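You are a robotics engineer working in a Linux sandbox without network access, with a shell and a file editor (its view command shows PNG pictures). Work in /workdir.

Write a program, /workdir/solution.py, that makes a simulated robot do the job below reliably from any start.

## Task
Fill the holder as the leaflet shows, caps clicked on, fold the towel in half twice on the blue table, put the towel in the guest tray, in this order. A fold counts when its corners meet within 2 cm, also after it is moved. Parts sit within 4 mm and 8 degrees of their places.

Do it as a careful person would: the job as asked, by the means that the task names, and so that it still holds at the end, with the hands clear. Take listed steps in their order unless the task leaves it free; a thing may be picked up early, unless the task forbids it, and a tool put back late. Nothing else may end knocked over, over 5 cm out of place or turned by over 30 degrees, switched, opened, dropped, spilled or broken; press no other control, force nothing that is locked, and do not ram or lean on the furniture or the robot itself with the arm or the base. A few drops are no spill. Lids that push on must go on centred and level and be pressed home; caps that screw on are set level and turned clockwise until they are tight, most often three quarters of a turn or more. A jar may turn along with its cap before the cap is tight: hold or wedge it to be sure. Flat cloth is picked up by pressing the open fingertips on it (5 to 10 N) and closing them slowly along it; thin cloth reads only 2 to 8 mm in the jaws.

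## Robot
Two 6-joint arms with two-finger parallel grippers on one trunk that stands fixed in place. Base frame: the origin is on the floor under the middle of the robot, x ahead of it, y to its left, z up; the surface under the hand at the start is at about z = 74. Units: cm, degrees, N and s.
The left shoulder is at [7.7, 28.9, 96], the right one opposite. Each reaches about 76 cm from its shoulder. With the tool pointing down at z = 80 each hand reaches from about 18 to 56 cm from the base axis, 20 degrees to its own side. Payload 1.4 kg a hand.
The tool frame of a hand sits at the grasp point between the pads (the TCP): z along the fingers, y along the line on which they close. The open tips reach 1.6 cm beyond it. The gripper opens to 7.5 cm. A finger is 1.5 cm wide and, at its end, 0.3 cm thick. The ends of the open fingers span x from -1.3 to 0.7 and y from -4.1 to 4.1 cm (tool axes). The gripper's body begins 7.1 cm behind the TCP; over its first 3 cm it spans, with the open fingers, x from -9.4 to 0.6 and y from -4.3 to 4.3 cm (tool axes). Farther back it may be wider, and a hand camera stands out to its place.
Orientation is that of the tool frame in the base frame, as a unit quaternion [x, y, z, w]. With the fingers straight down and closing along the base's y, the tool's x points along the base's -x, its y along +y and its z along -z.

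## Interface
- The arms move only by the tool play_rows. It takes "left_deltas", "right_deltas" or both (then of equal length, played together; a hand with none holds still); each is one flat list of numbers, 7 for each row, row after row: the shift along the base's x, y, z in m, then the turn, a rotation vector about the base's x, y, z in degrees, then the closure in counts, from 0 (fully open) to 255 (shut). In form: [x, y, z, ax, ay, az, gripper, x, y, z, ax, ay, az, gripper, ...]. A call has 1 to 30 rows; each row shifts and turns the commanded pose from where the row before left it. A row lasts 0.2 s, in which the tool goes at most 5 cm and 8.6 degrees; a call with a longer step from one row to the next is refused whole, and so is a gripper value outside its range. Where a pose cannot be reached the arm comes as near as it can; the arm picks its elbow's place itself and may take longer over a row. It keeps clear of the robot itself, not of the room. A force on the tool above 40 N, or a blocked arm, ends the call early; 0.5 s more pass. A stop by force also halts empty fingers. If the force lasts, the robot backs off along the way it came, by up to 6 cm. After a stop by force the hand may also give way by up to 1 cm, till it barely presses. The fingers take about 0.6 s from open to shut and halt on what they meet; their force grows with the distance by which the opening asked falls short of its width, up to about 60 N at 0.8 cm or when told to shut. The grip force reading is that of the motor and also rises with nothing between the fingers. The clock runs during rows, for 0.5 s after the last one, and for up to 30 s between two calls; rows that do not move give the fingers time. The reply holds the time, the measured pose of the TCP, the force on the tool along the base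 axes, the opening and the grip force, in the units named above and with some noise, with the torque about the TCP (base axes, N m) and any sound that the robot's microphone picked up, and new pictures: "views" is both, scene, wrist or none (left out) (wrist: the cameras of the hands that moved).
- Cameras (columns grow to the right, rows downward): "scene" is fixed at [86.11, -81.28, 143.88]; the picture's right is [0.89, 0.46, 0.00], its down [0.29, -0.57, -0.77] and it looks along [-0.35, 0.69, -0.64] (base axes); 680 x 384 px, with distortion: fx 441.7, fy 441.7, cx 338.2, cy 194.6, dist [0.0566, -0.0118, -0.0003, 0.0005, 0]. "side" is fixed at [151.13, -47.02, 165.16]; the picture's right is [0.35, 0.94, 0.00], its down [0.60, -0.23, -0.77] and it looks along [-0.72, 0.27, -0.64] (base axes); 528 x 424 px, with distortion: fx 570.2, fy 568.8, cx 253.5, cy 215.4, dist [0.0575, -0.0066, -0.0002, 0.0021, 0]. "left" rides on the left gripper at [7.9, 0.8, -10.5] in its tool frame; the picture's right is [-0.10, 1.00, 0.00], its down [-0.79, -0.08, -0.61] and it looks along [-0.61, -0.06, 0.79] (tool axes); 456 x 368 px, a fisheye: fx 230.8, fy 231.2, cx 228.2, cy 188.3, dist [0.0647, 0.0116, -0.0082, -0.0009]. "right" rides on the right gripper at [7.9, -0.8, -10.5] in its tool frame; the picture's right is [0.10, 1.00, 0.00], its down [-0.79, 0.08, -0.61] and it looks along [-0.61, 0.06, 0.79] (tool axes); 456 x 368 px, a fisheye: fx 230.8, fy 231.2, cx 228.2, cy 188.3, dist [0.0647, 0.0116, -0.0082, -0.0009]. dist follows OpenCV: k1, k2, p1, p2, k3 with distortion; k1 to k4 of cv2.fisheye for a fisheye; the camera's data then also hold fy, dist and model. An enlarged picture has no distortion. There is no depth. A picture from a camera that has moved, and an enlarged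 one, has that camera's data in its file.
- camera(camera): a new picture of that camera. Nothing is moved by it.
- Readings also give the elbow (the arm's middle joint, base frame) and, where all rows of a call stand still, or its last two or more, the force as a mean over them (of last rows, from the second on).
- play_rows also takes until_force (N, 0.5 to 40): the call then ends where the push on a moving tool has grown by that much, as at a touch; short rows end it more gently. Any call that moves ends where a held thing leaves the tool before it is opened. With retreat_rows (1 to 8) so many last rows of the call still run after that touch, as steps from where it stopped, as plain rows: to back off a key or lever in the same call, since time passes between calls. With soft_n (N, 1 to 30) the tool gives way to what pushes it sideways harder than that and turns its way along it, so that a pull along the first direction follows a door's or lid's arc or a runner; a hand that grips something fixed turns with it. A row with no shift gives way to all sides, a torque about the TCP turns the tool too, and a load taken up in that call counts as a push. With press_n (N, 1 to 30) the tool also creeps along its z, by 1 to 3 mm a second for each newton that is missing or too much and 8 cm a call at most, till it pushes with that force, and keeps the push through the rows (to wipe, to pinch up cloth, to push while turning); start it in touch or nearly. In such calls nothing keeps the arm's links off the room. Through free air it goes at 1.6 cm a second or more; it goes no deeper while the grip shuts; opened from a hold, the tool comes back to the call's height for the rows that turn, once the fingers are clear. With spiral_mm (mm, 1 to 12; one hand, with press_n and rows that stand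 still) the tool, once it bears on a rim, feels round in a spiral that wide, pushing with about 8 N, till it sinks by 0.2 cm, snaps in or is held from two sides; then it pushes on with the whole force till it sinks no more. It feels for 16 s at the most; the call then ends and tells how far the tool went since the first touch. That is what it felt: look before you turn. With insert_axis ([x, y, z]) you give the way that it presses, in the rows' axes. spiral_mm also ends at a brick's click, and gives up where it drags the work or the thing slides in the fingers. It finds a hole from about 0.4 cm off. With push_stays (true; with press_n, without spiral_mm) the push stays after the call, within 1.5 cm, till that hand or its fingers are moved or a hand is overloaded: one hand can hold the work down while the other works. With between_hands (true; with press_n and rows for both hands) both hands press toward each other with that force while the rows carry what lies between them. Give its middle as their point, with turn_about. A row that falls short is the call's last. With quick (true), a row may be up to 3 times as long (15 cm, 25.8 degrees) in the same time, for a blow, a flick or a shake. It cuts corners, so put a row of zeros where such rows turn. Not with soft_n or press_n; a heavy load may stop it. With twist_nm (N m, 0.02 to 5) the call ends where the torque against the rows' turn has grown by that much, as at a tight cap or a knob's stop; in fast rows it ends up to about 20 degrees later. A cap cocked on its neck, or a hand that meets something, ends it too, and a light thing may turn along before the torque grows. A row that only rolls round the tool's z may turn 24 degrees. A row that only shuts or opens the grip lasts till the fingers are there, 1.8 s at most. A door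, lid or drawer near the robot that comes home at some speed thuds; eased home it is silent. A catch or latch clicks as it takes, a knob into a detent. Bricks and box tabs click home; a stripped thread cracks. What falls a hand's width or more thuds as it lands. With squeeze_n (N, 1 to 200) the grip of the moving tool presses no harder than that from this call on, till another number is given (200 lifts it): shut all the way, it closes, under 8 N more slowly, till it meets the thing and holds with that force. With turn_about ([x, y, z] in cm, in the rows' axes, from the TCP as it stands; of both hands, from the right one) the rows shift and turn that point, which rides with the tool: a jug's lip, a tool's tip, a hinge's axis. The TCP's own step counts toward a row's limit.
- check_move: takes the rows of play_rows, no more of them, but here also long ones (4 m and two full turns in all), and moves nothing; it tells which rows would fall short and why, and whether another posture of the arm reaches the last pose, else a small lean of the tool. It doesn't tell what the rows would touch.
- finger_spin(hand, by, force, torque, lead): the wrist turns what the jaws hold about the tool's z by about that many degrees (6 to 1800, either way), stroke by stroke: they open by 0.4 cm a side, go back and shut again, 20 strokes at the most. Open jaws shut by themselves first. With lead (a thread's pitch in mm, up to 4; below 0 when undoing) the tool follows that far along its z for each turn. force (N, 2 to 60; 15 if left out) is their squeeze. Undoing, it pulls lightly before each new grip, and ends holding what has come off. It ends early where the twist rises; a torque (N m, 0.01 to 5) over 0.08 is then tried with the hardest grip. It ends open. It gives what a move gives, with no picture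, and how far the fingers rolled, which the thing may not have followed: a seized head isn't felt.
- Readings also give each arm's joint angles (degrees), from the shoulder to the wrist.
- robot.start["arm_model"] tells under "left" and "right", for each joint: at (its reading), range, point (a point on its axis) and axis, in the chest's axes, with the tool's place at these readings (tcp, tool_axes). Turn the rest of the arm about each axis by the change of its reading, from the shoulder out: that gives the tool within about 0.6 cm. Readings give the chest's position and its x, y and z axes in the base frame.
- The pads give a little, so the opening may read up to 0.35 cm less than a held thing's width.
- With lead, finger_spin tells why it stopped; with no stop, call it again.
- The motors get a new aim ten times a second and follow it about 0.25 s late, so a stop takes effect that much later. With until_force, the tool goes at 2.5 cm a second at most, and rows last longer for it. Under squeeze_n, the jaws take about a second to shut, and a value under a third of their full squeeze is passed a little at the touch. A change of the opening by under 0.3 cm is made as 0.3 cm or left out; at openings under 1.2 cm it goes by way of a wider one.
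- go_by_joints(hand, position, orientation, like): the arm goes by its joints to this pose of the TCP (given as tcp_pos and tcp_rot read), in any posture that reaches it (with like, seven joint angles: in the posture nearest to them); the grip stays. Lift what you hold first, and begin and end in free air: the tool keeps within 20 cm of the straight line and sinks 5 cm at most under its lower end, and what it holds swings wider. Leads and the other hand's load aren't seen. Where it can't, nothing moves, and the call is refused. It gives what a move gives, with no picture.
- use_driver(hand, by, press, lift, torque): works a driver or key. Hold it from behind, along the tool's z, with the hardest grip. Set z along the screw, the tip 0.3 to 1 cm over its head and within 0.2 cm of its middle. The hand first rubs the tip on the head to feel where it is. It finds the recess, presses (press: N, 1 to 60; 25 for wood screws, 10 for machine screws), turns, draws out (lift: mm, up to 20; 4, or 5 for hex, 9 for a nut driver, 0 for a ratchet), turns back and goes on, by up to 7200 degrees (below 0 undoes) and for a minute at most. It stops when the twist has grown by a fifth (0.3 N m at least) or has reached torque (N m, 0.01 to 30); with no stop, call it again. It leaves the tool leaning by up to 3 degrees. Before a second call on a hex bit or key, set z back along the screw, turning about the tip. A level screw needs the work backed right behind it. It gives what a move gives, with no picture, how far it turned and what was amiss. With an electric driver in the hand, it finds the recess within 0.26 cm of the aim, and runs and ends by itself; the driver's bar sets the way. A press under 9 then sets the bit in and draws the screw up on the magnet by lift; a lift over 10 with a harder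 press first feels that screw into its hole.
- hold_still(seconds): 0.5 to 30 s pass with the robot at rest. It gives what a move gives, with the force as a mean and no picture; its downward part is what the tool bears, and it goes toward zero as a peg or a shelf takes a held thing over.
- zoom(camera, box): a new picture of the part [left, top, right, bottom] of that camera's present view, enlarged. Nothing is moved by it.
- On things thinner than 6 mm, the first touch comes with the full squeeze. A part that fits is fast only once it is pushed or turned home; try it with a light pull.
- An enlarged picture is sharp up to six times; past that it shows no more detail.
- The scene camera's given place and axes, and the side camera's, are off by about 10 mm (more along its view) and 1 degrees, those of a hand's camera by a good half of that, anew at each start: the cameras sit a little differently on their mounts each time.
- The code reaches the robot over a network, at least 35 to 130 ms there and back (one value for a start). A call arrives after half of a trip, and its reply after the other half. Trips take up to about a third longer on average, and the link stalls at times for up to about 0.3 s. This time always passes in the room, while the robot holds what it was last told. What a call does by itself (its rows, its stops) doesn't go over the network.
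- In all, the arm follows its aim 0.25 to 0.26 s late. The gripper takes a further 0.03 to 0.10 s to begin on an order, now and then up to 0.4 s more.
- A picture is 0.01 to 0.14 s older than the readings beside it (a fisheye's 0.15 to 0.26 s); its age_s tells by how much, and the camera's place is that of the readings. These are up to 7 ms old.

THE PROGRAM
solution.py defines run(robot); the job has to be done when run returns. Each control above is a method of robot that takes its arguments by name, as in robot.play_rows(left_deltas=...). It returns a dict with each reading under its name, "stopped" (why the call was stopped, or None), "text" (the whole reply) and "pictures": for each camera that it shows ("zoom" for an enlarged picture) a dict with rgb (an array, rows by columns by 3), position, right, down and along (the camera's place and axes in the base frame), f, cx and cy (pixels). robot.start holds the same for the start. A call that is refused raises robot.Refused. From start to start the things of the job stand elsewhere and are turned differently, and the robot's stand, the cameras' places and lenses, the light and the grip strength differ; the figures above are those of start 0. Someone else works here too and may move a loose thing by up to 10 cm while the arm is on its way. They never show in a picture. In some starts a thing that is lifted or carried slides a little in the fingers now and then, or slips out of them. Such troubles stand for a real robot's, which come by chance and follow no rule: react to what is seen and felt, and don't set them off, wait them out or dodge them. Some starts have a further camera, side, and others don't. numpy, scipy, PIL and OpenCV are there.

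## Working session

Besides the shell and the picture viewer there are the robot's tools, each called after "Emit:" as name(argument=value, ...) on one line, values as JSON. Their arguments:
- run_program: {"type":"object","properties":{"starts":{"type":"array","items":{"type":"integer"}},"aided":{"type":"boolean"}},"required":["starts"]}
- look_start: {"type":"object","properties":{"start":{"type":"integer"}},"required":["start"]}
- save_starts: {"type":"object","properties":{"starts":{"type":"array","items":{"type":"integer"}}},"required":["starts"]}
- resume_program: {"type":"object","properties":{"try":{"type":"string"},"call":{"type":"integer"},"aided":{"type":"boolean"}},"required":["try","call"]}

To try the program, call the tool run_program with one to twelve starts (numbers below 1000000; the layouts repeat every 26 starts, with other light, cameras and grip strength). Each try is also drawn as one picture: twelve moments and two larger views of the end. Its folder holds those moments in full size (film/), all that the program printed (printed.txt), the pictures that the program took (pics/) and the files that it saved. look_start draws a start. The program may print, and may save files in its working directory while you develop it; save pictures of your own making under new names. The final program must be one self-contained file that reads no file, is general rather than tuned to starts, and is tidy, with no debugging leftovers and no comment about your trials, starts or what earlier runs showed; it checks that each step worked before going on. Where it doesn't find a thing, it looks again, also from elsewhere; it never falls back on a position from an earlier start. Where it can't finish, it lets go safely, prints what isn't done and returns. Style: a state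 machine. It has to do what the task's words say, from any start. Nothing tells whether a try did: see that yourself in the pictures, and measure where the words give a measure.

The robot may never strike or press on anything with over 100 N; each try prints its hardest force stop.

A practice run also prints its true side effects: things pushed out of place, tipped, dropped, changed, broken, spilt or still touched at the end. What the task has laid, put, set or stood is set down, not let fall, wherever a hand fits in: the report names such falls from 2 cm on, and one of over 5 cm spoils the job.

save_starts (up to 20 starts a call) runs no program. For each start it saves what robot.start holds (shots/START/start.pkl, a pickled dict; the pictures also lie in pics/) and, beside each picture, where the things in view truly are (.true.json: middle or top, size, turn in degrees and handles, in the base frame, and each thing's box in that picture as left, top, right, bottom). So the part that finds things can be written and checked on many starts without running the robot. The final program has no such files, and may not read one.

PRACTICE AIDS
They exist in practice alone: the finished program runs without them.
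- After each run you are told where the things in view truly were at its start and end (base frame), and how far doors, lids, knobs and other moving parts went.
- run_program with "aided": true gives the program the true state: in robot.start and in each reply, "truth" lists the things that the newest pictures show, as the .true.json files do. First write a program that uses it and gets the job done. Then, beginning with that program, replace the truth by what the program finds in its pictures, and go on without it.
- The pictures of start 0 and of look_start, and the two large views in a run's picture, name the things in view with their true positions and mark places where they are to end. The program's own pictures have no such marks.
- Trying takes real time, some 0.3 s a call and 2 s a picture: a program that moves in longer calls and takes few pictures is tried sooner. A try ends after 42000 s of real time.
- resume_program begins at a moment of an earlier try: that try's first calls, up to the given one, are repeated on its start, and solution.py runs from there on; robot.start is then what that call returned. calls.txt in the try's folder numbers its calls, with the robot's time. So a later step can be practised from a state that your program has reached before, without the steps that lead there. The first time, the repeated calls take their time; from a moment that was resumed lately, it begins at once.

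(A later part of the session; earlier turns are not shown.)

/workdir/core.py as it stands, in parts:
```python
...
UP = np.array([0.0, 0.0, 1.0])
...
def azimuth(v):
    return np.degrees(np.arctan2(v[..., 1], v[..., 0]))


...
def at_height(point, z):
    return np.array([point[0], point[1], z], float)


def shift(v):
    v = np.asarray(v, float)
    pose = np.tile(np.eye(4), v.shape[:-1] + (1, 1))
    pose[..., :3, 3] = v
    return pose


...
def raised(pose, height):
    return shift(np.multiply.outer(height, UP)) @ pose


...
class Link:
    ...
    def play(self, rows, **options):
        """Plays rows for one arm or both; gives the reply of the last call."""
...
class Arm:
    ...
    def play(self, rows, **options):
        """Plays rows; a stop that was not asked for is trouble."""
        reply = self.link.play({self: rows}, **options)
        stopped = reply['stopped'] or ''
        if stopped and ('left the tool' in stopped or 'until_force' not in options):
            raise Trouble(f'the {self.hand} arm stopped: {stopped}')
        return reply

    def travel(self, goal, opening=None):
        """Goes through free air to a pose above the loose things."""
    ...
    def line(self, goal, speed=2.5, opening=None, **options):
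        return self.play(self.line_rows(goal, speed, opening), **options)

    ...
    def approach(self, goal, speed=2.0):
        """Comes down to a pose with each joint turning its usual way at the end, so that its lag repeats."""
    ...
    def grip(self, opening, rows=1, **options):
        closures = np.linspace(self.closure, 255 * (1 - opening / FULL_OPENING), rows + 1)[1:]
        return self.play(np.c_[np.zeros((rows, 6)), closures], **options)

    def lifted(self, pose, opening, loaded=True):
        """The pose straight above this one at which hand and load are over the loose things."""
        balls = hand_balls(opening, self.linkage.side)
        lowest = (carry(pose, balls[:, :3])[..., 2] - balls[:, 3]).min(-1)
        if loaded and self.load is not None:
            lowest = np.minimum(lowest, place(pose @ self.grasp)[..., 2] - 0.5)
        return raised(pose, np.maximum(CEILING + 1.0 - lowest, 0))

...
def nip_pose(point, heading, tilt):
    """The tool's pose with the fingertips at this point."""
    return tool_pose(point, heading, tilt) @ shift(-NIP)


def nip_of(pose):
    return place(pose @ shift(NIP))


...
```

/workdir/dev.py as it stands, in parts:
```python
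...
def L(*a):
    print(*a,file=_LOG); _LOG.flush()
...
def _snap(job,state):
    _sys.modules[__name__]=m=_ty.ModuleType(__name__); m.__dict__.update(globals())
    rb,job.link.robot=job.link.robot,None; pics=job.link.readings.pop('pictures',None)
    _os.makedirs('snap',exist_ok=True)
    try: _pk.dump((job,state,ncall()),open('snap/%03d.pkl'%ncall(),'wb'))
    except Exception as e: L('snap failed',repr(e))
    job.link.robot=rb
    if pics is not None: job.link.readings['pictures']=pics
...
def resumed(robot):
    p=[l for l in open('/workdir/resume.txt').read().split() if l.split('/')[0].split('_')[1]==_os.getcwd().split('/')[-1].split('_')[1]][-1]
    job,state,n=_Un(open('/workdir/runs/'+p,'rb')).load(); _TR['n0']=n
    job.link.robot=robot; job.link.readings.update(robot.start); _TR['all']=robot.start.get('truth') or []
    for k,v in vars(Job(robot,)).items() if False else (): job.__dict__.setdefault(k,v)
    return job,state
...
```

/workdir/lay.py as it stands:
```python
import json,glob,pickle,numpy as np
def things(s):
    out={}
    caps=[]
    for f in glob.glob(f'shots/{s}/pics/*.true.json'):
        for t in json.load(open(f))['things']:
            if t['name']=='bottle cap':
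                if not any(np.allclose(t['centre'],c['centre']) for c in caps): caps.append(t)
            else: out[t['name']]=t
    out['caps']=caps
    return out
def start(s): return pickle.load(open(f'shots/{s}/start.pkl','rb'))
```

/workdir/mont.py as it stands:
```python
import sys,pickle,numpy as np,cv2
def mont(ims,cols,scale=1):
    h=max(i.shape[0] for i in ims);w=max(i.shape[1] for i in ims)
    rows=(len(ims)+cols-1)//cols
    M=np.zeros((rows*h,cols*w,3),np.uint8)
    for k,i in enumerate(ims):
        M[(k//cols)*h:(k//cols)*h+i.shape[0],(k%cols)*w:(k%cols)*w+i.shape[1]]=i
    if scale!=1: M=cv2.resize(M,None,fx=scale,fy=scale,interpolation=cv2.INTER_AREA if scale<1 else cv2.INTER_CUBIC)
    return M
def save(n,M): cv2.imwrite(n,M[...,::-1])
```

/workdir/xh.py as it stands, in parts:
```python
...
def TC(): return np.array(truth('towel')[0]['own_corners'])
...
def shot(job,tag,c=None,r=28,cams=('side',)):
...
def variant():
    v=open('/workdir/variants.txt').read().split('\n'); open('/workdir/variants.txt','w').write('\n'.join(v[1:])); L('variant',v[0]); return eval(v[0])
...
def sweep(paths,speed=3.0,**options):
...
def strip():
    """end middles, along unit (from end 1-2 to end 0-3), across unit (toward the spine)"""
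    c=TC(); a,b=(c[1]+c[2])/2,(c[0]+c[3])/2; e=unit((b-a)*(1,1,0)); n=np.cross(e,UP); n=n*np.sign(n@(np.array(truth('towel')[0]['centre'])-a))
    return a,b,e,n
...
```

```bash
cd /workdir && rm -f v/a.png; ./sh1 3 0.8 '[oz]0[4-9]*.png'
```

```text
   gap 0.66 nip [ 0.63 -3.25 -0.72]
  ## folded along [ 0.6 -0.1  0.4  0.9] across [-0.6  1.1 -0.1 -0.4] z [75.1 75.2 74.3 75.9] spread 1.9
  ## stack along [ 0.1 -0.5 -0.   0.4] across [-0.6  1.1 -0.1 -0.4] z [75.1 75.2 74.3 75.9] spread 1.9
variant (-1,7,(20,28),6,4,5,19)
##tilt 10.0
   gap 1.08 nip [ 1.53  5.48 -0.23]
  ## pinched along [-0.5 -0.3 -0.4  1.2] across [-0.9  1.3  0.8 -1.1] z [76.6 75.3 74.3 79.3] spread 2.8
  ## hang along [-0.5 -0.6 -0.6  1.6] across [-0.8  1.4  0.5 -1.2] z [95.8 95.  93.7 98.6] spread 3.4
##h2 241.0
  ## over along [-0.4 -0.2 -0.3  0.8] across [-0.7  1.   0.7 -1. ] z [94.9 93.1 91.2 95.8] spread 2.3
  ## touch along [-0.3 -0.2 -0.5  1.1] across [-0.7  0.9  0.8 -1.1] z [87.4 85.7 83.7 88.3] spread 2.5
  ## down along [-0.5 -0.2 -0.1  0.8] across [-0.4  1.1  0.2 -0.9] z [78.2 76.5 74.8 78.8] spread 2.2
  ## open along [-0.4 -0.2  0.3  0.3] across [-0.3  1.1 -0.3 -0.6] z [76.6 75.7 74.8 77.5] spread 1.8
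  ## free along [-0.2 -0.4  0.5  0.1] across [-0.2  0.9 -0.3 -0.4] z [75.6 75.5 74.8 76.7] spread 1.5
6
```

View /workdir/v/a.png

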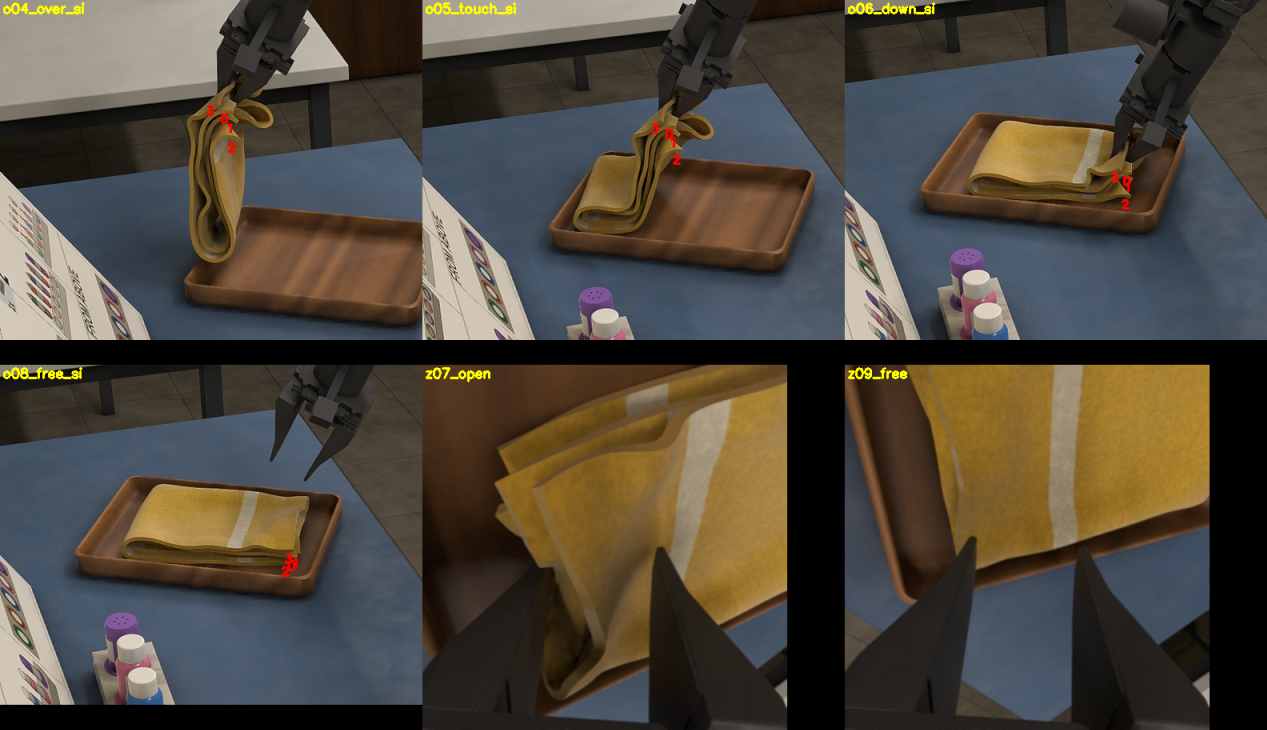

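```bash
cd /workdir
cp x1.py x_transfer.py
cat >> xh.py <<'EOF'
def errs(tag,e,n):
    c=TC(); d=np.array([c[0]-c[3],c[1]-c[2]]); L('  ##',tag,'L',np.array([d[0]@e,d[0]@n]).round(1),'R',np.array([d[1]@e,d[1]@n]).round(1),'B',c[3,:2],c[2,:2],'z',c[:,2]); return d*(1,1,0)
def still(arms,closure,rows,drift=None,**k):
    return arms[0].link.play({a:np.c_[np.tile(np.r_[(0*UP if drift is None else drift[i])/100/rows,0,0,0],(rows,1)),np.linspace(a.closure,255*(1-closure/7.5),rows+1)[1:]] for i,a in enumerate(arms)},**k)
EOF
cat > x1.py <<'EOF'
def main(robot):
    job,state=resumed(robot); sc=job.scene; arms=job.arms
    a,b,e,n=strip(); d=errs('start',e,n); h=azimuth(n)
    for mode,op,press,lift,rel_op in variant():
        L('TRIAL',mode,op,press,lift,rel_op); c=TC(); P=[]; D=[]
        for arm,k,s in zip(arms,(0,1),(1,-1)):
            if mode=='u': p=c[k]-s*e*(1+op/2)+1.6*n; pose=nip_pose(at_height(p,75.2),h,15); dr=-s*e*op/2
            else: p=c[k]-s*e*2.5+(0.9+op/2)*n; pose=nip_pose(at_height(p,75.2),h-90*s,10); dr=n*op/2
            arm.travel(arm.lifted(pose,op),op); arm.approach(raised(pose,1.5)); arm.line(raised(pose,-0.1),0.7); D.append(dr)
            F=dict(press_n=press,insert_axis=[0,0,-1]); arm.grip(op,3,squeeze_n=200,**F)
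            still([arm],0,8,[dr],**F); still([arm],0,2); P.append(arm.pose); L('  ## gap',arm.gap,'nip',(nip_of(arm.pose)-p-dr).round(1))
        errs('pinched',e,n); c2=TC(); d=np.array([c[0]-c2[3],c[1]-c2[2]])*(1,1,0)
        up=[[raised(p,lift/2),shift(-x/2+n*lift*0.15)@raised(p,lift),shift(-x)@raised(p,lift/2),shift(-x)@raised(p,0.5)] for p,x in zip(P,d)]
        sweep({a:u[:2] for a,u in zip(arms,up)},1.5); errs('up',e,n)
        sweep({a:u[2:] for a,u in zip(arms,up)},1); errs('down',e,n)
        still(arms,rel_op,6,[-x*rel_op/op for x in D]); errs('open',e,n)
        sweep({a:[raised(a.pose,4),raised(a.pose,9)] for a in arms}); errs('free',e,n); shot(job,'free_'+mode,r=26)
EOF
./go1 "[('u',3.5,6,4,3.5),('n',3.5,6,4,3.5),('u',3,4,6,3),('n',3,4,6,3)]"
```

```text
    slack left [53. 47.]
    slack right [46. 41.]
    slack left [38. 36.]
    slack right [34. 31.]
    slack left [36. 36.]
    slack right [36. 38.]
    slack left [36. 34.]
    slack right [39. 34.]
```

Emit:
resume_program(try="037_start29", call=366, aided=true)

```text
start 29: the program ran to its end; ended at 722 s after 69 calls; force stops 0; side effects: none; picture: runs/050_start29/film.png
truly, at the start (base frame, cm): mini shampoo bottle middle [51.7, 18.0, 77.6], turned 176.0 degrees; mini hair oil bottle middle [76.4, 18.5, 77.6], turned 27.0 degrees; mini body wash bottle middle [32.2, 11.8, 77.6], turned 161.0 degrees; mini lotion bottle middle [62.8, 14.0, 77.6], turned -108.0 degrees; talc shaker middle [52.3, 7.5, 77.3], turned 70.0 degrees; bottle cap middle [45.7, 26.6, 74.8], turned -64.0 degrees; bottle cap middle [54.1, 23.5, 74.8], turned 90.0 degrees; bottle cap middle [52.6, 38.8, 74.8], turned -158.0 degrees; bottle cap middle [46.7, 10.9, 74.8], turned 67.0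 degrees; towel middle [46.9, -14.5, 76.3], its own corners [[43.2, -5.2, 74.3], [43.0, -18.4, 74.3], [44.2, -27.9, 74.3], [49.9, -3.7, 74.3]], 26% lying open; blue table top [64.0, -7.0, 74.0], turned -90.0 degrees; tray top [48.1, -42.3, 74.5], turned -119.0 degrees; guest tray middle [48.1, -42.3, 75.4], turned -119.0 degrees; bottle holder middle [62.5, -7.0, 75.2], turned -90.0 degrees
truly, at the end (base frame, cm): mini shampoo bottle middle [62.5, 4.3, 78.4], turned 166.0 degrees; mini hair oil bottle middle [62.4, -1.3, 78.4], turned 36.0 degrees; mini body wash bottle middle [62.6, -7.1, 78.4], turned 132.0 degrees; mini lotion bottle middle [62.6, -12.6, 78.4], turned -145.0 degrees; talc shaker middle [62.6, -18.2, 78.1], turned 58.0 degrees; bottle cap middle [62.6, -7.1, 81.9], turned -93.0 degrees; bottle cap middle [62.4, -1.3, 81.9], turned 69.0 degrees; bottle cap middle [62.5, 4.3, 81.9], turned 166.0 degrees; bottle cap middle [62.6, -12.6, 81.9], turned 39.0 degrees; towel middle [46.4, 6.4, 74.8], its own corners [[42.8, 26.2, 75.5], [40.1, -12.3, 75.1], [38.7, -12.9, 74.5], [40.8, 26.5, 74.5]], 51% lying open; blue table top [64.0, -7.0, 74.0], turned -90.0 degrees; tray top [48.1, -42.3, 74.5], turned -119.0 degrees; bottle holder middle [62.5, -7.0, 75.2], turned -90.0 degrees; guest tray middle [48.1, -42.3, 75.4], turned -119.0 degrees; leaflet middle [78.0, -17.2, 87.3], turned -87.0 degrees
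```

```bash
cd /workdir && rm -f v/a.png; ./sh1 4 0.7 'o*.png'
```

```text
  ## start L [-1.2 -0.6] R [-0.7  1.3] B [41.4 26. ] [ 37.5 -12.4] z [75.3 75.2 74.4 74.4]
variant [('u',3.5,6,4,3.5),('n',3.5,6,4,3.5),('u',3,4,6,3),('n',3,4,6,3)]
TRIAL u 3.5 6 4 3.5
  ## gap 0.42 nip [ 0.5  0.8 -1. ]
  ## gap 0.36 nip [ 0.3 -0.6 -0.9]
  ## pinched L [-1.7 -0.5] R [1.3 1.3] B [41.6 24.5] [ 38.1 -12.2] z [74.4 74.9 74.6 74.3]
  ## up L [-3.9  0.2] R [2.8 1.3] B [41.4 25.5] [ 37.8 -12.5] z [75.7 75.7 74.5 74.6]
  ## down L [-4.1  0.3] R [3.1 1.1] B [41.4 25.6] [ 37.7 -12.3] z [74.5 74.9 74.6 74.5]
  ## open L [-3.5  0.4] R [1.5 1.3] B [41.8 26.2] [ 37.7 -12.3] z [74.5 74.4 74.4 74.4]
  ## free L [-3.  -0.3] R [1.  0.3] B [41.6 26.3] [ 37.6 -12.6] z [75.1 75.1 74.5 74.5]
TRIAL n 3.5 6 4 3.5
  ## gap 0.36 nip [-0.8  0.  -0.8]
  ## gap 0.75 nip [-0.6  0.1 -0.7]
  ## pinched L [-3.2  0.5] R [ 1.1 -0.1] B [42.5 25.4] [ 39.6 -12.3] z [75.2 75.  74.3 74.6]
  ## up L [-1.9  2.9] R [ 1.1 -0.6] B [41.9 26. ] [ 42. -13.] z [75.9 75.9 75.  74.5]
  ## down L [-1.4  3.1] R [ 1.1 -0.2] B [41.8 26. ] [ 42.6 -12.8] z [74.9 75.  74.8 74.5]
  ## open L [-0.9  3.2] R [ 1.2 -0.6] B [41.2 25.9] [ 41.4 -12.9] z [75.  74.7 74.4 74.5]
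  ## free L [-0.6  3.3] R [ 0.9 -0.4] B [40.8 26. ] [ 40.  -13.3] z [75.2 75.  74.4 74.5]
TRIAL u 3 4 6 3
  ## gap 0.36 nip [ 0.3  0.7 -0.8]
  ## gap 0.42 nip [ 0.2 -0.5 -0.6]
  ## pinched L [-1.9  3.4] R [ 1.8 -0.4] B [41.  25.6] [ 40.5 -12.3] z [74.5 74.9 74.3 74.5]
  ## up L [-2.8  2.2] R [3.1 0.8] B [40.8 25.7] [ 39.5 -12.8] z [77.6 77.9 74.4 74.5]
  ## down L [-3.   0.3] R [2.8 0.8] B [40.6 25.9] [ 39.4 -12.8] z [74.4 75.  74.5 74.3]
  ## open L [-2.1  0.7] R [2.1 0.9] B [40.9 26.5] [ 39.3 -12.8] z [74.4 74.9 74.4 74.3]
  ## free L [-2.1  0.1] R [1.8 0.6] B [40.9 26.5] [ 39.  -13.1] z [75.1 75.1 74.6 74.4]
TRIAL n 3 4 6 3
  ## gap 0.36 nip [-0.7  0.1 -0.6]
  ## gap 0.48 nip [-0.5 -0.  -0.7]
  ## pinched L [-2.8  1.4] R [2.2 1.5] B [41.3 26.5] [ 39.2 -12.9] z [74.9 75.5 74.7 74.5]
  ## up L [-0.9  3.9] R [1.6 2.4] B [40.9 26.4] [ 39.2 -13.1] z [79.  78.7 74.5 74.5]
  ## down L [-1.   3.2] R [1.6 2.9] B [40.9 26.5] [ 38.6 -12.8] z [75.2 75.7 74.6 74.5]
  ## open L [-0.5  2.6] R [1.2 1.8] B [41.  26.5] [ 38.7 -12.9] z [75.  75.2 74.5 74.6]
  ## free L [-0.1  2. ] R [0.7 1.3] B [40.8 26.5] [ 38.7 -12.9] z [75.5 75.1 74.5 74.5]
4
```

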